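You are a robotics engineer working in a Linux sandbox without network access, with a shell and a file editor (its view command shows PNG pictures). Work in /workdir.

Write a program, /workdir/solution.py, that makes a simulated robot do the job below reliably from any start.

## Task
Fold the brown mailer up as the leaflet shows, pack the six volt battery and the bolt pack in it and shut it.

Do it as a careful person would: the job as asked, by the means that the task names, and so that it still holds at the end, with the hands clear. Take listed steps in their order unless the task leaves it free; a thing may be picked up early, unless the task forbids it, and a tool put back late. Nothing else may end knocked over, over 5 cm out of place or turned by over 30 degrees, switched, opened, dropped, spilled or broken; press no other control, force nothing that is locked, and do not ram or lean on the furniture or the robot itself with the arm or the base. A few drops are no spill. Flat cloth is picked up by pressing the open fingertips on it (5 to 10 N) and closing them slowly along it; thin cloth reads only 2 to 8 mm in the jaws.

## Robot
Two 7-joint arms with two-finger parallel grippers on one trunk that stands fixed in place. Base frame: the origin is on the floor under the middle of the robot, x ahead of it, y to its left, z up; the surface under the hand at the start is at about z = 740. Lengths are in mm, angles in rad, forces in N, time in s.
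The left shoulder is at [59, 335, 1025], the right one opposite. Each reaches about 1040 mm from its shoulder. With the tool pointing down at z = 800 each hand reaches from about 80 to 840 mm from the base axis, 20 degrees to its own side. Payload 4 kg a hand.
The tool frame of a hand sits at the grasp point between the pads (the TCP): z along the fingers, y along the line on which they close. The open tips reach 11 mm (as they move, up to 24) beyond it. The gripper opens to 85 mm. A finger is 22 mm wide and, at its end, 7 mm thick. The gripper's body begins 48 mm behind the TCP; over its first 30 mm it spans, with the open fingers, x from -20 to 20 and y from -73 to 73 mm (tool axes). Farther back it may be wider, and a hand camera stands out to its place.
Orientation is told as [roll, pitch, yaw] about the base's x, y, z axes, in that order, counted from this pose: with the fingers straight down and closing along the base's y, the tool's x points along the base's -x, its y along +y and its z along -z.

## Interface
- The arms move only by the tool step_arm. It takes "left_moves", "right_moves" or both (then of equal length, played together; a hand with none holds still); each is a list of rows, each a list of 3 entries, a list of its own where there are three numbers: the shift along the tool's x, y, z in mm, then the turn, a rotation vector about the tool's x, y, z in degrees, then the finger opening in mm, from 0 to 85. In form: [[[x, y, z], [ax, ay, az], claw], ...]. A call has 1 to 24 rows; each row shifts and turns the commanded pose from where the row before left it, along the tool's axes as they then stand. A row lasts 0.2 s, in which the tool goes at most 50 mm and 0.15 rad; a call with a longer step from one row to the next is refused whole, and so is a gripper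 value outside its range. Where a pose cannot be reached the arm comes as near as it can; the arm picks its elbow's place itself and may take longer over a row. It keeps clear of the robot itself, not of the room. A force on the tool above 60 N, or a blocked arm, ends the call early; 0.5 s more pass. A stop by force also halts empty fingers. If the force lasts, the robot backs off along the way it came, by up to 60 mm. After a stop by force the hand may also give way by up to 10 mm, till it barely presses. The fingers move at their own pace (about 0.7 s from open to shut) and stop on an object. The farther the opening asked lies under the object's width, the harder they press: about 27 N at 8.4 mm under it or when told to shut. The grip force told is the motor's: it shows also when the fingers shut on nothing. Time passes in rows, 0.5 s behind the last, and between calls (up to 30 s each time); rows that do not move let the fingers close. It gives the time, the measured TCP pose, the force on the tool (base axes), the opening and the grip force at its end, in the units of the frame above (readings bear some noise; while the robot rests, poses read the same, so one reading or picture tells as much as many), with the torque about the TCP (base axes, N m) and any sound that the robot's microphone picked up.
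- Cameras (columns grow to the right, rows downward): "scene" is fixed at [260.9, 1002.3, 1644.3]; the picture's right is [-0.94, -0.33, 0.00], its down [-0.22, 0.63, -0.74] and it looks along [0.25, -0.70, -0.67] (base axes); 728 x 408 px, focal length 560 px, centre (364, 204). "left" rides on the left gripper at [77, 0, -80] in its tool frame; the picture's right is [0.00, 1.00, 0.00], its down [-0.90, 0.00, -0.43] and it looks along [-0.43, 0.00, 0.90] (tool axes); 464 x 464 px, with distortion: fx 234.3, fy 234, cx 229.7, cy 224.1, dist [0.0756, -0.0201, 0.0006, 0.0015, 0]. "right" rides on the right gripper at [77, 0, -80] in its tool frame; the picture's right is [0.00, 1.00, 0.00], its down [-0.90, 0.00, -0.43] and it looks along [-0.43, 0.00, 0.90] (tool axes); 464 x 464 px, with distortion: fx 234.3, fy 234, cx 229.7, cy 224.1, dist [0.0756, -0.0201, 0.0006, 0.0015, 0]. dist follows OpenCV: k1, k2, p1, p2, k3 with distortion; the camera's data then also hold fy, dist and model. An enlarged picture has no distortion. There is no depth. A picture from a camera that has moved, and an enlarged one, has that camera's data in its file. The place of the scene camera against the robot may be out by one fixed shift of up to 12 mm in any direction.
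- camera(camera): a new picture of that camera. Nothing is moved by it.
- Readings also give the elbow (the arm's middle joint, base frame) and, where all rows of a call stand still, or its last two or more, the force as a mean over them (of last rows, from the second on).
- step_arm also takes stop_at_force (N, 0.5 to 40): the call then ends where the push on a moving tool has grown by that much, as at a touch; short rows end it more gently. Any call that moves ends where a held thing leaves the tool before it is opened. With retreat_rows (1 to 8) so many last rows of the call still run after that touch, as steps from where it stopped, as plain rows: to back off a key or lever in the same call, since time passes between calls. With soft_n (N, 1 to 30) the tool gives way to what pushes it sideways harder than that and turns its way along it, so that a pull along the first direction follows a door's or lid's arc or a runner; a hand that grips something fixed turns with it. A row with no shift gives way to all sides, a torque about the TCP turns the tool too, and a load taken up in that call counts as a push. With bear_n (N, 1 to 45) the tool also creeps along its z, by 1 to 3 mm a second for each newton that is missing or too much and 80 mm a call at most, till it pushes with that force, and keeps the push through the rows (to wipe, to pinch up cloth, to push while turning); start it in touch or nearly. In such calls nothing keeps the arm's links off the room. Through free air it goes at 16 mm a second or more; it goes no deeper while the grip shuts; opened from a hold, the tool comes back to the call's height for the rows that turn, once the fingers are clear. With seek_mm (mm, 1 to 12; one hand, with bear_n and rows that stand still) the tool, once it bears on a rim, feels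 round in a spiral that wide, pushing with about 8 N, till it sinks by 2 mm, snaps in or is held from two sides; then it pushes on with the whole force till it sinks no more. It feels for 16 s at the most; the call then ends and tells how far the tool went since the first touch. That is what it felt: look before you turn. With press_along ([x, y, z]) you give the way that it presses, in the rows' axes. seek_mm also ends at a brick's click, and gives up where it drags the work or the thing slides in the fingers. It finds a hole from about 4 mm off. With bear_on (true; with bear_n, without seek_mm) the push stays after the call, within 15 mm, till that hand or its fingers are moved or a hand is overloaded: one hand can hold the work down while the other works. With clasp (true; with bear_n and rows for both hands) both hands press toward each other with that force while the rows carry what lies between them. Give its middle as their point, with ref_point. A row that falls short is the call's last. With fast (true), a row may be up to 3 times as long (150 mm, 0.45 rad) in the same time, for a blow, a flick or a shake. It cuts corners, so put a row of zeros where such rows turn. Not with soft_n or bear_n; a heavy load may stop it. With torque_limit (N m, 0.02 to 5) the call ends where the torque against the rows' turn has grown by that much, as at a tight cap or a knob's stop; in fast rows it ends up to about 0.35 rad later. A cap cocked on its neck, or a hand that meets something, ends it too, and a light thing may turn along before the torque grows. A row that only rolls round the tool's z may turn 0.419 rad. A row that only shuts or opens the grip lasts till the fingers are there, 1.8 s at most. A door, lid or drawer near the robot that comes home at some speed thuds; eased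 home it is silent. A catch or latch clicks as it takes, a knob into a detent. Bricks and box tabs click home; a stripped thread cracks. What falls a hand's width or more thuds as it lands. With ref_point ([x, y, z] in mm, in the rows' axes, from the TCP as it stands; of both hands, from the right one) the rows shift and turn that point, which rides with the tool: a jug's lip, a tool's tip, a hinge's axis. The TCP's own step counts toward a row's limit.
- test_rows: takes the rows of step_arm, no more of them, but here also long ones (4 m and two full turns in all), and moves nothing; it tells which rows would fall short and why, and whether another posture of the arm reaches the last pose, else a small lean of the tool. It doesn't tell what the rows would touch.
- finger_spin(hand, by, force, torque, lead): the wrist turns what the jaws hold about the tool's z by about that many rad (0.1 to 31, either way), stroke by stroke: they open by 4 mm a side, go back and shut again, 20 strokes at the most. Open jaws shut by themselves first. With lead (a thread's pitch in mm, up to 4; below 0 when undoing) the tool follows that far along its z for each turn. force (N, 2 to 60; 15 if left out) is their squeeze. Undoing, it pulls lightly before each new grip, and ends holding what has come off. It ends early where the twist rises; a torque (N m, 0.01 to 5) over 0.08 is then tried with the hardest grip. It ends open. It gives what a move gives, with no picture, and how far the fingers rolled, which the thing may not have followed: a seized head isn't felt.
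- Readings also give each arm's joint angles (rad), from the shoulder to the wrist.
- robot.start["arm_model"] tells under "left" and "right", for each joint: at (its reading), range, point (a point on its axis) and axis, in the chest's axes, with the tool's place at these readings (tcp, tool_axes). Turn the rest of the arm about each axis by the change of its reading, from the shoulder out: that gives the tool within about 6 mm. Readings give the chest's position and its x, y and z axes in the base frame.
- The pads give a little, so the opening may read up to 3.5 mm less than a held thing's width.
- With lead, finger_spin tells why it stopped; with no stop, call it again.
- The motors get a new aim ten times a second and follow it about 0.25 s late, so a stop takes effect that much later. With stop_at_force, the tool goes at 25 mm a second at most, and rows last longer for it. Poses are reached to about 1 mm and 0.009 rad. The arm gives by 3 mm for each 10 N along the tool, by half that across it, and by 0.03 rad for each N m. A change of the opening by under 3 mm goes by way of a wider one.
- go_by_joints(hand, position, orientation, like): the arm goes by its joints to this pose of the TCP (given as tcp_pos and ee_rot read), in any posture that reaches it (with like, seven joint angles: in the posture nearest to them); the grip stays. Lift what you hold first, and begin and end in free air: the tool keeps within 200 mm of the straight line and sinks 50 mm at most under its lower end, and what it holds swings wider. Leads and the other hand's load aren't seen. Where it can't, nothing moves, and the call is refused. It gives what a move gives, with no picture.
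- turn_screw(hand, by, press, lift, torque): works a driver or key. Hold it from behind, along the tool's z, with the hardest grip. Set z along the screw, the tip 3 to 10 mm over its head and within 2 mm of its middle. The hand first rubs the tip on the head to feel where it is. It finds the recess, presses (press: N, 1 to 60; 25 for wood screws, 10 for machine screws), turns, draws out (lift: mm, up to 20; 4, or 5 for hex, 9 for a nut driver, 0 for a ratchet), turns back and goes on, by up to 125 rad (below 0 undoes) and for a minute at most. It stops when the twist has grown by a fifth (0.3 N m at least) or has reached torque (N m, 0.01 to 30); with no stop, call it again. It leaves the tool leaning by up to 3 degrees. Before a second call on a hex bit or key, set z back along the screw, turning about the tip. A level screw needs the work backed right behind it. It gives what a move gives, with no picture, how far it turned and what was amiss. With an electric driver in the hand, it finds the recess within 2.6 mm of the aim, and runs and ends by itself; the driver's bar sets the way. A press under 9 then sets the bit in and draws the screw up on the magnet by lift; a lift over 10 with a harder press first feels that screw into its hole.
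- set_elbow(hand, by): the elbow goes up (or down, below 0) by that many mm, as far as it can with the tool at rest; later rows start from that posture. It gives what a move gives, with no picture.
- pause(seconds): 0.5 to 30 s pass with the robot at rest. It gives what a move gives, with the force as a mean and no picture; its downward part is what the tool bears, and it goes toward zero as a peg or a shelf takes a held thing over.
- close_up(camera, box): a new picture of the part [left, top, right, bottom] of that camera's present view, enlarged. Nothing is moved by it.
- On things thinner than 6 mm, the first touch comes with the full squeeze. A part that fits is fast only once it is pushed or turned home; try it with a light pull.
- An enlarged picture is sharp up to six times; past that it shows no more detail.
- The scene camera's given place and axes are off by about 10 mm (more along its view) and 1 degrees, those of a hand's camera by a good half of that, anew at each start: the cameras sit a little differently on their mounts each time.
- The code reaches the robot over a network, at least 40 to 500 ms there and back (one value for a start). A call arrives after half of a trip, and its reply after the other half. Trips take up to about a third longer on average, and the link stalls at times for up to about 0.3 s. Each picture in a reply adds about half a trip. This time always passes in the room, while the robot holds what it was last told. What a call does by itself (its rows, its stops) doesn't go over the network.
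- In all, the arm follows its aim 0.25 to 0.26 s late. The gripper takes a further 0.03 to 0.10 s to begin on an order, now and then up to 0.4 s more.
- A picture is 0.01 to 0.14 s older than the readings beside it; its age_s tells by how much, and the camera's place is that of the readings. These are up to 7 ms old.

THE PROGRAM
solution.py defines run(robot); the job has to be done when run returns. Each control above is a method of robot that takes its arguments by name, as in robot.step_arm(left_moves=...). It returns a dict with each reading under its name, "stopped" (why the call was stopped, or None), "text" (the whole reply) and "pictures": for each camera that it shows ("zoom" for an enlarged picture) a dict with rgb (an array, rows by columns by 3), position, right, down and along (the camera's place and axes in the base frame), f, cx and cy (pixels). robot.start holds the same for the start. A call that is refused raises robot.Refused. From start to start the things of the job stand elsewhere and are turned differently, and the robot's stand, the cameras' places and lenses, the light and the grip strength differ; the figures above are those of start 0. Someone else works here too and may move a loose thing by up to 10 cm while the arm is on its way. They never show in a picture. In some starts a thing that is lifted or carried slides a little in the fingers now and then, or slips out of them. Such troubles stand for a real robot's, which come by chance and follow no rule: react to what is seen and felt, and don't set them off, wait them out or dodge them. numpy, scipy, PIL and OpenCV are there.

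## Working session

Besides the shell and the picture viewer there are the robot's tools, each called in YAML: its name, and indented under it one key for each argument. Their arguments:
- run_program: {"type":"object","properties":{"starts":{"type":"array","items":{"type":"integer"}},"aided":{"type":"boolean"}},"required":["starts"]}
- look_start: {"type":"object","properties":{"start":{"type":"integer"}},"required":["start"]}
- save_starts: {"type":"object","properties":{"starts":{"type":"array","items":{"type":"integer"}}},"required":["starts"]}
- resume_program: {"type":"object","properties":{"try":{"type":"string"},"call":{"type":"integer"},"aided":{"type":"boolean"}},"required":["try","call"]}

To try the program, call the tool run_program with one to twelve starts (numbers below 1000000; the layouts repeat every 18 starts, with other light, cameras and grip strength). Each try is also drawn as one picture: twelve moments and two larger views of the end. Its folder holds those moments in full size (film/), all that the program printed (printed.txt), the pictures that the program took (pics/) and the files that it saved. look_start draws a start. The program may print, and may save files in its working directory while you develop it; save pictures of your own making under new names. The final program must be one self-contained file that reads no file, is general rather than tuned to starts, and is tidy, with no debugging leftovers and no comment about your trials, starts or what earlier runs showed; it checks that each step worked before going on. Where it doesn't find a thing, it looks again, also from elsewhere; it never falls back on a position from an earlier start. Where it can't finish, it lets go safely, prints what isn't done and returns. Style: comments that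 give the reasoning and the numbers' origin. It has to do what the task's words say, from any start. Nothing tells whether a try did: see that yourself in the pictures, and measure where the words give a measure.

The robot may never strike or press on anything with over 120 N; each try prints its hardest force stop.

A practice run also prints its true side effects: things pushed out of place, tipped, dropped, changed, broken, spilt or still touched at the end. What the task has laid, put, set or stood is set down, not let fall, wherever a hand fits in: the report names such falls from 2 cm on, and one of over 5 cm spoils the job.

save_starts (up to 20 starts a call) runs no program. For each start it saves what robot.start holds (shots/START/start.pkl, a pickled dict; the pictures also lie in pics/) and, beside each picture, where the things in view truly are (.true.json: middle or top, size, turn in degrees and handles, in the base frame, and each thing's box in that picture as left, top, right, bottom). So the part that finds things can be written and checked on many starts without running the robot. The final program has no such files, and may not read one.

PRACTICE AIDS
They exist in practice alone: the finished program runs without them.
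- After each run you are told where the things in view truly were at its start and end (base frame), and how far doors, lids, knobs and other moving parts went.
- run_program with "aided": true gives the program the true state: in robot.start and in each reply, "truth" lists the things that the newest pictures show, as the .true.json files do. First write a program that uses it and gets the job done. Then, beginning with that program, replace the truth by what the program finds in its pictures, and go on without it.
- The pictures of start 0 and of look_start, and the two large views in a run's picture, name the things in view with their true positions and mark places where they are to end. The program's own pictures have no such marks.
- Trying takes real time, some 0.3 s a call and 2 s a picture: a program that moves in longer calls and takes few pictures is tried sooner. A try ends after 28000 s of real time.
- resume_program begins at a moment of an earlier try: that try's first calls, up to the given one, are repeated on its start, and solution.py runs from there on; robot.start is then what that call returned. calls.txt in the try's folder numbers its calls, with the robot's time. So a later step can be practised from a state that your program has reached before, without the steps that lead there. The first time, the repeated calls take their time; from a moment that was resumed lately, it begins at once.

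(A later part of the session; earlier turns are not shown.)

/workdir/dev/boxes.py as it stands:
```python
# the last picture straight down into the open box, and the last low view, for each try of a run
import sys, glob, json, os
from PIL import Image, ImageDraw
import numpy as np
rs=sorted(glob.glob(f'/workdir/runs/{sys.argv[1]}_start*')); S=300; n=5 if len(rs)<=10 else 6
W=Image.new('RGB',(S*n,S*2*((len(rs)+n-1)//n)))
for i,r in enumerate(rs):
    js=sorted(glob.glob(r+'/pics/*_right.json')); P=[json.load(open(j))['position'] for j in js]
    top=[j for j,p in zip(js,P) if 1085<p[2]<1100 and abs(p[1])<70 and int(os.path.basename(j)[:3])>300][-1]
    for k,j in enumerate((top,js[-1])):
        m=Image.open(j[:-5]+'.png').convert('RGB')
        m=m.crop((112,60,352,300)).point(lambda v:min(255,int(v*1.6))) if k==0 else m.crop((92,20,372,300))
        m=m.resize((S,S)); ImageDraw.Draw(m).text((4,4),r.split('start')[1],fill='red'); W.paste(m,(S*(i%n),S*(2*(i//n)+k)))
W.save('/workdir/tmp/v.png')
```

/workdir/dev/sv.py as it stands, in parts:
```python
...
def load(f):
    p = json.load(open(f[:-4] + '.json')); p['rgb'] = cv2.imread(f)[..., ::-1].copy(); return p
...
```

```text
truly, parts that move: brown mailer left front ear turns from 90 (shut) to 0 (open) degrees: -0 at the start, -27.8 to 160.6 on the way, 89.5 at the end; brown mailer lid turns from 90 (shut) to 0 (open) degrees: -0 at the start, -3.3 to 91.4 on the way, 91.4 at the end; brown mailer tuck flap turns from 90 (shut) to 0 (open) degrees: -0 at the start, -1.5 to 116.4 on the way, 88.3 at the end; brown mailer back wall turns from 90 (shut) to 0 (open) degrees: -0 at the start, -0.4 to 151.8 on the way, 91.1 at the end; brown mailer left lid wing turns from 90 (shut) to 0 (open) degrees: 0 at the start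, 0 to 161.4 on the way, 93 at the end; brown mailer right lid wing turns from 90 (shut) to 0 (open) degrees: 0 at the start, 0 to 162.8 on the way, 94.5 at the end; brown mailer front wall turns from 90 (shut) to 0 (open) degrees: 0 at the start, 0 to 146.6 on the way, 89 at the end; brown mailer left back ear turns from 90 (shut) to 0 (open) degrees: 0 at the start, -43.2 to 156.5 on the way, 89.5 at the end
The mailer is folded, packed and shut.

start 4012: the program ran to its end; ended at 825 s after 452 calls; force stops 0; side effects: none; picture: runs/062_start4012/film.png
truly, at the start (base frame, mm): brown mailer middle [631.0, -4.0, 741.0], turned 59.0 degrees; six volt battery middle [450.0, 389.0, 752.0], turned -122.0 degrees; brown mailer inside top [627.0, -2.0, 743.0], turned 59.0 degrees; bolt pack middle [654.0, -236.0, 749.0], turned 133.0 degrees; brown mailer right lid wing middle [536.0, 178.0, 741.0], turned to 0.0 degrees (shut 90.0, open 0.0); brown mailer lid middle [481.0, 86.0, 741.0], turned to -0.0 degrees (shut 90.0, open 0.0); brown mailer tuck flap middle [410.0, 128.0, 741.0], turned to -0.0 degrees (shut 90.0, open 0.0); brown mailer right back ear middle [615.0, 138.0, 741.0], turned to 0.0 degrees (shut 90.0, open 0.0); brown mailer left inner wall middle [527.0, -177.0, 741.0], turned to 0.0 degrees (shut 90.0, open 0.0); brown mailer left wall top middle [546.0, -145.0, 741.0], turned to 0.0 degrees (shut 90.0, open 0.0); brown mailer left outer wall middle [565.0, -113.0, 741.0], turned to -0.0 degrees (shut 90.0, open 0.0); brown mailer back wall middle [555.0, 42.0, 741.0], turned to -0.0 degrees (shut 90.0, open 0.0); brown mailer left back ear middle [498.0, -57.0, 741.0], turned to 0.0 degrees (shut 90.0, open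 0.0); brown mailer left front ear middle [647.0, -146.0, 741.0], turned to -0.0 degrees (shut 90.0, open 0.0); brown mailer right outer wall middle [696.0, 106.0, 741.0], turned to -0.0 degrees (shut 90.0, open 0.0); brown mailer right wall top middle [715.0, 138.0, 741.0], turned to 0.0 degrees (shut 90.0, open 0.0)
truly, at the end (base frame, mm): brown mailer middle [487.0, 2.0, 741.0], turned -88.0 degrees; brown mailer right wall top middle [489.0, -88.0, 809.0], turned to 91.0 degrees (shut 90.0, open 0.0); brown mailer left wall top middle [485.0, 92.0, 810.0], turned to 90.2 degrees (shut 90.0, open 0.0); brown mailer right outer wall middle [490.0, -91.0, 776.0], turned to 89.6 degrees (shut 90.0, open 0.0); brown mailer left outer wall middle [485.0, 96.0, 776.0], turned to 89.6 degrees (shut 90.0, open 0.0); brown mailer right front ear middle [458.0, -89.0, 775.0], turned to 89.9 degrees (shut 90.0, open 0.0); brown mailer right inner wall middle [489.0, -84.0, 776.0], turned to 88.4 degrees (shut 90.0, open 0.0); brown mailer left inner wall middle [485.0, 89.0, 776.0], turned to 89.2 degrees (shut 90.0, open 0.0); brown mailer left front ear middle [453.0, 91.0, 775.0], turned to 89.5 degrees (shut 90.0, open 0.0); brown mailer right lid wing middle [491.0, -78.0, 782.0], turned to 94.8 degrees (shut 90.0, open 0.0); brown mailer lid middle [487.0, 2.0, 807.0], turned to 91.3 degrees (shut 90.0, open 0.0); brown mailer tuck flap middle [436.0, 1.0, 775.0], turned to 88.3 degrees (shut 90.0, open 0.0); brown mailer front wall middle [431.0, 1.0, 775.0], turned to 87.2 degrees (shut 90.0, open 0.0); brown mailer back wall middle [540.0, 4.0, 776.0], turned to 91.1 degrees (shut 90.0, open 0.0)
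truly, parts that move: brown mailer right lid wing turns from 90 (shut) to 0 (open) degrees: 0 at the start, 0 to 163 on the way, 94.8 at the end; brown mailer lid turns from 90 (shut) to 0 (open) degrees: -0 at the start, -3.4 to 91.4 on the way, 91.3 at the end; brown mailer tuck flap turns from 90 (shut) to 0 (open) degrees: -0 at the start, -0.4 to 116.7 on the way, 88.3 at the end; brown mailer right back ear turns from 90 (shut) to 0 (open) degrees: 0 at the start, -35.4 to 160.1 on the way, 90 at the end; brown mailer left inner wall turns from 90 (shut) to 0 (open) degrees: 0 at the start, 0 to 104 on the way, 89.2 at the end; brown mailer left wall top turns from 90 (shut) to 0 (open) degrees: 0 at the start, -0.8 to 95.5 on the way, 90.2 at the end; brown mailer left outer wall turns from 90 (shut) to 0 (open) degrees: -0 at the start, -3.2 to 90.5 on the way, 89.6 at the end; brown mailer back wall turns from 90 (shut) to 0 (open) degrees: -0 at the start, -0.4 to 149.9 on the way, 91.1 at the end
The mailer is folded, packed and shut.
```

```bash
cd /workdir && python3 dev/boxes.py 062 && python3 -c "
from PIL import Image
m=Image.open('/workdir/tmp/v.png'); m.resize((1500,1000)).save('/workdir/tmp/v.png')"; md5sum solution.py tmp/final_e.py runs/062_start4012/solution.py; grep -n -i -E 'open\(|imwrite|imread|truth|pickle|debug|TODO|trial|start [0-9]|earlier run' solution.py; grep -n 'print(\|^import\|^from' solution.py; python3 -m pyflakes solution.py 2>&1 | head -5
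```

```text
12849007c794fbd8765d6d6fd00a8121  solution.py
12849007c794fbd8765d6d6fd00a8121  tmp/final_e.py
12849007c794fbd8765d6d6fd00a8121  runs/062_start4012/solution.py
8:from itertools import product
10:import cv2
11:import numpy as np
12:from scipy.spatial import cKDTree
13:from scipy.spatial.transform import Rotation
1385:            print(f"while letting go: {why}")
1394:                print(f"{name}: {why}")
1404:            print("Not done: " + ", ".join(name for name, _ in steps[done:]) + ".")
1406:    print("The mailer is folded, packed and shut.")
python3.13: No module named pyflakes
Traceback (most recent call last):
  File "/workdir/dev/boxes.py", line 9, in <module>
    top=[j for j,p in zip(js,P) if 1085<p[2]<1100 and abs(p[1])<70 and int(os.path.basename(j)[:3])>300][-1]
        ~~~~~~~~~~~~~~~~~~~~~~~~~~~~~~~~~~~~~~~~~~~~~~~~~~~~~~~~~~~~~~~~~~~~~~~~~~~~~~~~~~~~~~~~~~~~~~~~^^^^
IndexError: list index out of range
```

View /workdir/tmp/v.png

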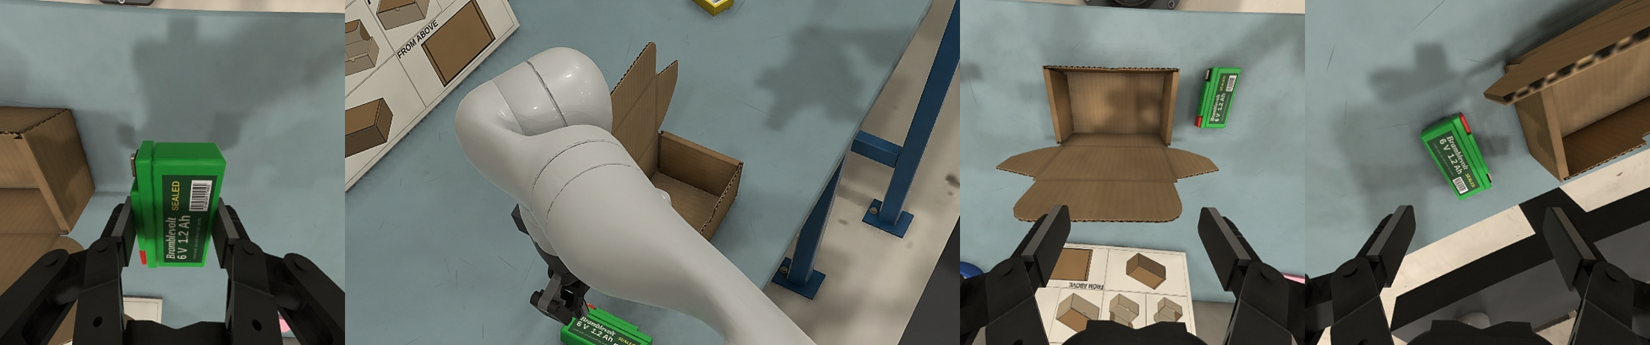

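```bash
cd /workdir && md5sum solution.py tmp/final_e.py && wc -l solution.py && cat dev/boxes.py && ls && ls -d */062* 2>/dev/null | head -30
```

```text
12849007c794fbd8765d6d6fd00a8121  solution.py
12849007c794fbd8765d6d6fd00a8121  tmp/final_e.py
1406 solution.py
# the last picture straight down into the open box, and the last low view, for each try of a run
import sys, glob, json, os
from PIL import Image, ImageDraw
import numpy as np
rs=sorted(glob.glob(f'/workdir/runs/{sys.argv[1]}_start*')); S=300; n=5 if len(rs)<=10 else 6
W=Image.new('RGB',(S*n,S*2*((len(rs)+n-1)//n)))
for i,r in enumerate(rs):
    js=sorted(glob.glob(r+'/pics/*_right.json')); P=[json.load(open(j))['position'] for j in js]
    top=[j for j,p in zip(js,P) if 1085<p[2]<1100 and abs(p[1])<70 and int(os.path.basename(j)[:3])>300][-1]
    for k,j in enumerate((top,js[-1])):
        m=Image.open(j[:-5]+'.png').convert('RGB')
        m=m.crop((112,60,352,300)).point(lambda v:min(255,int(v*1.6))) if k==0 else m.crop((92,20,372,300))
        m=m.resize((S,S)); ImageDraw.Draw(m).text((4,4),r.split('start')[1],fill='red'); W.paste(m,(S*(i%n),S*(2*(i//n)+k)))
W.save('/workdir/tmp/v.png')
__pycache__
dev
pics
runs
shots
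solution.py
src
src_v1
src_v2
src_v3
src_v4
src_v5
start0
tmp
runs/062_start3015
runs/062_start3016
runs/062_start3017
runs/062_start3018
runs/062_start3019
runs/062_start3020
runs/062_start3021
runs/062_start3022
runs/062_start3023
runs/062_start4001
runs/062_start4010
runs/062_start4012
```

```bash
cd /workdir && python3 - <<'E'
import glob, json, os
for r in sorted(glob.glob('runs/062_start*')):
    js=sorted(glob.glob(r+'/pics/*_right.json'))
    P=[json.load(open(j)) for j in js]
    print(r, len(js), os.listdir(r))
    print('   ', [(os.path.basename(j)[:3],[round(v) for v in p['position']]) for j,p in zip(js,P)][-9:])
E
```

```text
runs/062_start3015 55 ['film', 'calls.txt', 'solution.py', 'printed.txt', 'pics', 'film.png']
    [('421', [354, -300, 1074]), ('425', [353, -300, 1074]), ('431', [354, -300, 1074]), ('444', [355, -298, 1073]), ('449', [529, -279, 871]), ('456', [471, -170, 910]), ('467', [493, -299, 980]), ('472', [502, -206, 887]), ('499', [405, -324, 895])]
runs/062_start3016 55 ['film', 'calls.txt', 'solution.py', 'printed.txt', 'pics', 'film.png']
    [('417', [357, -294, 1068]), ('421', [357, -294, 1068]), ('427', [357, -294, 1068]), ('440', [356, -294, 1073]), ('445', [526, -273, 872]), ('452', [470, -168, 910]), ('463', [495, -293, 980]), ('468', [499, -205, 886]), ('494', [399, -324, 896])]
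runs/062_start3017 54 ['film', 'calls.txt', 'solution.py', 'printed.txt', 'pics', 'film.png']
    [('411', [351, -296, 1075]), ('415', [351, -295, 1076]), ('422', [351, -295, 1076]), ('434', [355, -295, 1073]), ('440', [536, -275, 873]), ('447', [473, -166, 911]), ('457', [496, -296, 980]), ('463', [498, -205, 887]), ('489', [407, -322, 896])]
runs/062_start3018 55 ['film', 'calls.txt', 'solution.py', 'printed.txt', 'pics', 'film.png']
    [('408', [357, -297, 1074]), ('412', [357, -297, 1074]), ('418', [357, -297, 1074]), ('431', [356, -299, 1073]), ('436', [540, -277, 872]), ('443', [481, -170, 909]), ('454', [516, -295, 979]), ('459', [513, -206, 887]), ('487', [409, -322, 897])]
runs/062_start3019 54 ['film', 'calls.txt', 'solution.py', 'printed.txt', 'pics', 'film.png']
    [('415', [353, -300, 1072]), ('420', [353, -300, 1072]), ('426', [353, -300, 1072]), ('438', [358, -302, 1073]), ('444', [542, -278, 872]), ('451', [478, -173, 910]), ('462', [504, -301, 978]), ('467', [506, -209, 887]), ('494', [404, -324, 896])]
runs/062_start3020 54 ['film', 'calls.txt', 'solution.py', 'printed.txt', 'pics', 'film.png']
    [('410', [314, -296, 1076]), ('414', [314, -296, 1076]), ('420', [314, -296, 1076]), ('433', [314, -294, 1073]), ('438', [486, -277, 871]), ('445', [429, -167, 911]), ('456', [451, -293, 980]), ('461', [457, -204, 887]), ('488', [366, -320, 897])]
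runs/062_start3021 54 ['film', 'calls.txt', 'solution.py', 'printed.txt', 'pics', 'film.png']
    [('405', [362, -299, 1072]), ('409', [362, -299, 1072]), ('416', [363, -299, 1072]), ('428', [363, -298, 1074]), ('434', [540, -278, 872]), ('441', [482, -170, 910]), ('452', [505, -297, 980]), ('457', [510, -207, 886]), ('484', [412, -323, 896])]
runs/062_start3022 55 ['film', 'calls.txt', 'solution.py', 'printed.txt', 'pics', 'film.png']
    [('421', [355, -294, 1072]), ('425', [355, -294, 1072]), ('432', [355, -294, 1072]), ('444', [357, -294, 1073]), ('450', [544, -272, 874]), ('457', [480, -168, 910]), ('467', [502, -297, 979]), ('473', [515, -205, 886]), ('500', [413, -321, 893])]
runs/062_start3023 54 ['film', 'calls.txt', 'solution.py', 'printed.txt', 'pics', 'film.png']
    [('409', [365, -295, 1073]), ('413', [365, -295, 1073]), ('419', [365, -295, 1073]), ('432', [365, -293, 1074]), ('437', [538, -274, 872]), ('445', [480, -166, 913]), ('455', [501, -296, 979]), ('460', [507, -204, 888]), ('487', [418, -319, 896])]
runs/062_start4001 55 ['film', 'calls.txt', 'solution.py', 'printed.txt', 'pics', 'film.png']
    [('421', [316, -286, 1072]), ('425', [316, -286, 1072]), ('431', [317, -286, 1072]), ('444', [315, -284, 1074]), ('449', [490, -265, 871]), ('456', [435, -156, 909]), ('467', [456, -287, 981]), ('472', [463, -193, 887]), ('498', [374, -312, 895])]
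runs/062_start4010 54 ['film', 'calls.txt', 'solution.py', 'printed.txt', 'pics', 'film.png']
    [('408', [313, -298, 1072]), ('412', [313, -298, 1072]), ('418', [313, -298, 1072]), ('431', [316, -297, 1074]), ('436', [500, -275, 872]), ('444', [440, -171, 909]), ('454', [469, -298, 980]), ('459', [471, -208, 886]), ('486', [367, -324, 897])]
runs/062_start4012 55 ['film', 'calls.txt', 'solution.py', 'printed.txt', 'pics', 'film.png']
    [('422', [357, -292, 1072]), ('426', [357, -292, 1072]), ('432', [357, -292, 1072]), ('445', [361, -290, 1074]), ('450', [536, -271, 871]), ('458', [478, -161, 911]), ('468', [502, -288, 981]), ('473', [505, -197, 887]), ('501', [407, -313, 892])]
```

```bash
cd /workdir && for r in runs/062_start*; do echo "== $r"; tail -n 6 $r/printed.txt; done
```

```text
== runs/062_start3015
The mailer is folded, packed and shut.
== runs/062_start3016
The mailer is folded, packed and shut.
== runs/062_start3017
The mailer is folded, packed and shut.
== runs/062_start3018
The mailer is folded, packed and shut.
== runs/062_start3019
The mailer is folded, packed and shut.
== runs/062_start3020
The mailer is folded, packed and shut.
== runs/062_start3021
The mailer is folded, packed and shut.
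== runs/062_start3022
The mailer is folded, packed and shut.
== runs/062_start3023
The mailer is folded, packed and shut.
== runs/062_start4001
The mailer is folded, packed and shut.
== runs/062_start4010
The mailer is folded, packed and shut.
== runs/062_start4012
The mailer is folded, packed and shut.
```

```bash
cd /workdir && python3 - <<'E'
import glob, json, os
for r in sorted(glob.glob('runs/062_start*')):
    js=sorted(glob.glob(r+'/pics/*_right.json'))
    P=[json.load(open(j)) for j in js]
    print(r, [(os.path.basename(j)[:3],[round(v) for v in p['position']]) for j,p in zip(js,P) if int(os.path.basename(j)[:3])>280 and abs(p['position'][1])<130 and p['position'][2]>1030])
E
```

```text
runs/062_start3015 [('395', [437, -30, 1091])]
runs/062_start3016 [('391', [434, -29, 1084])]
runs/062_start3017 [('385', [432, -34, 1089])]
runs/062_start3018 [('382', [439, -33, 1091])]
runs/062_start3019 [('389', [437, -37, 1088])]
runs/062_start3020 [('384', [394, -29, 1087])]
runs/062_start3021 [('379', [445, -32, 1091])]
runs/062_start3022 [('395', [434, -27, 1088])]
runs/062_start3023 [('383', [444, -30, 1089])]
runs/062_start4001 [('395', [397, -21, 1089])]
runs/062_start4010 [('382', [396, -34, 1089])]
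runs/062_start4012 [('396', [442, -27, 1083])]
```

```bash
cd /workdir && sed -i 's/1085<p\[2\]<1100/1070<p[2]<1105/' dev/boxes.py && rm -f tmp/v.png && python3 dev/boxes.py 062 && ls -l tmp/v.png
```

```text
-rw-r--r-- 1 agent agent 2412071 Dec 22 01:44 tmp/v.png
```

View /workdir/tmp/v.png

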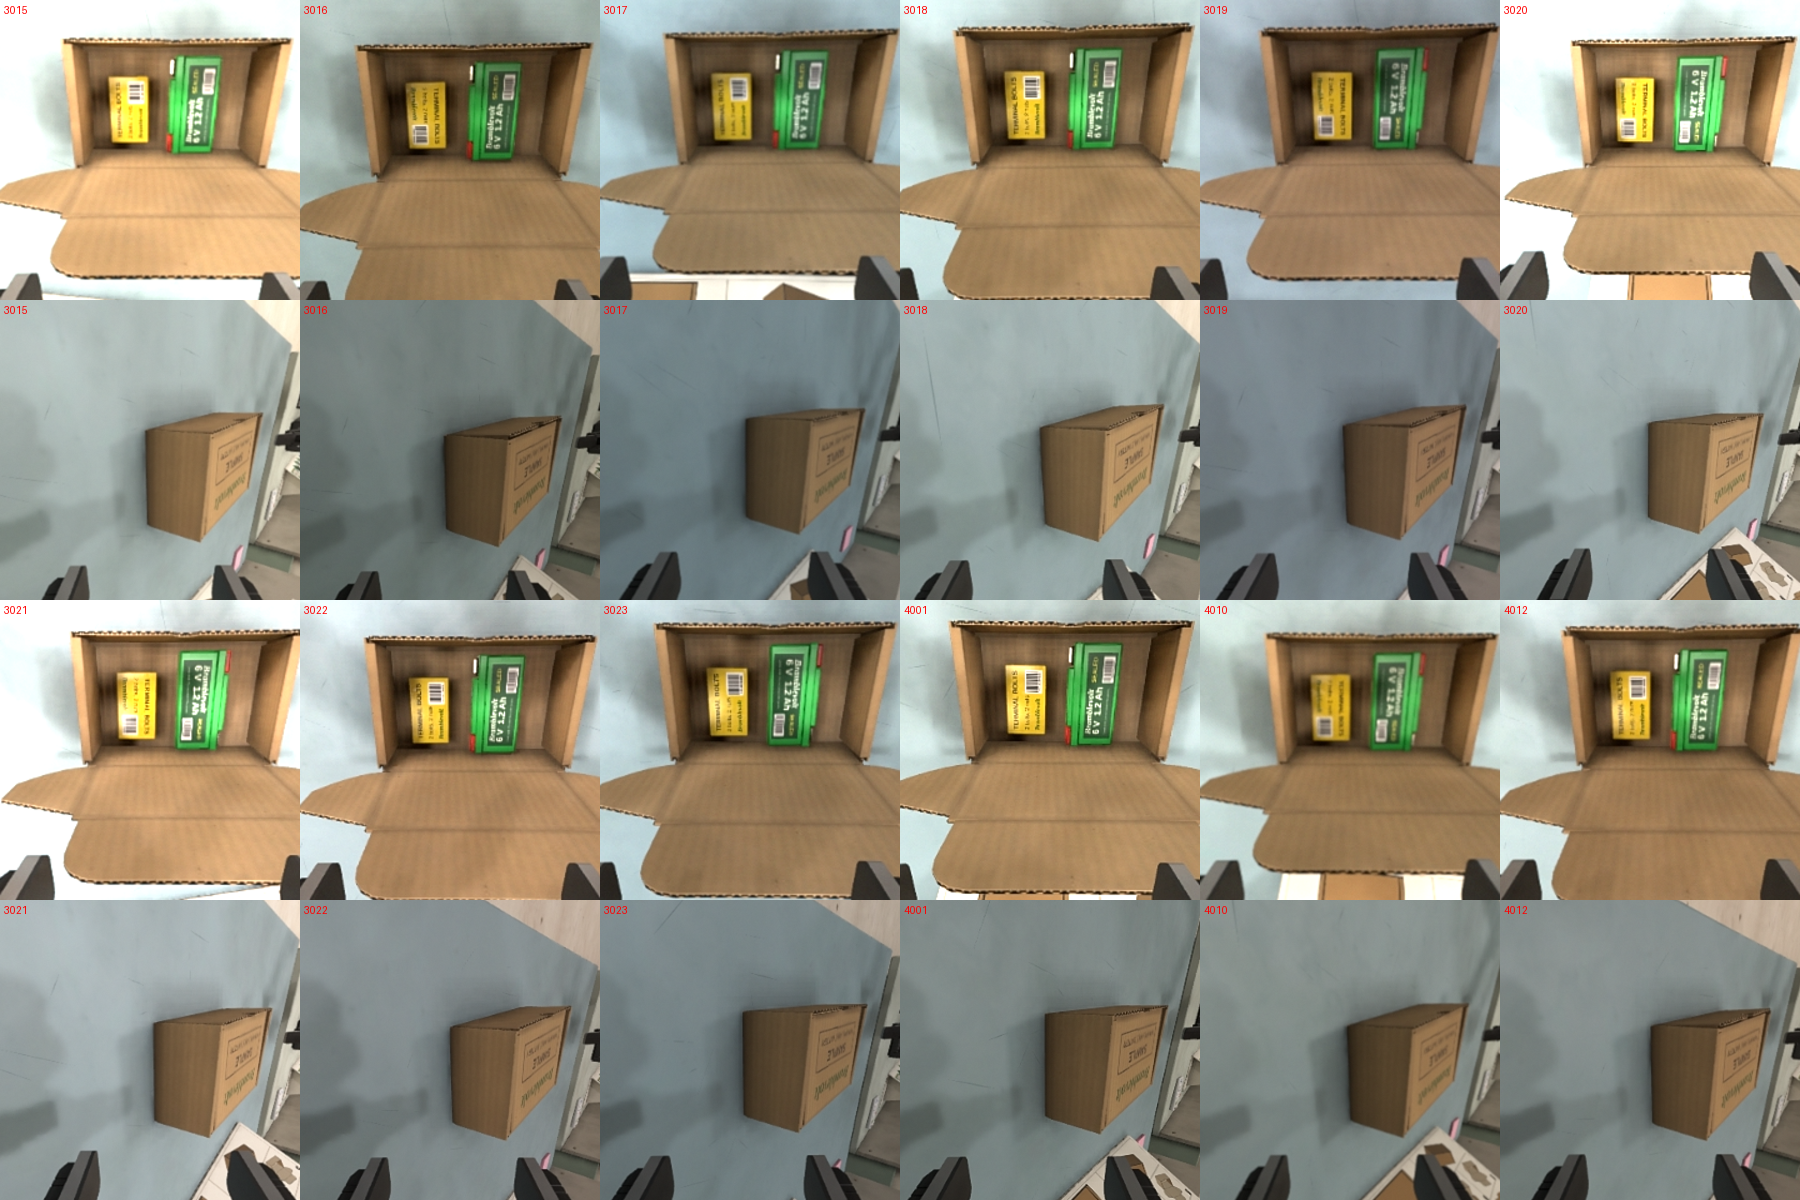

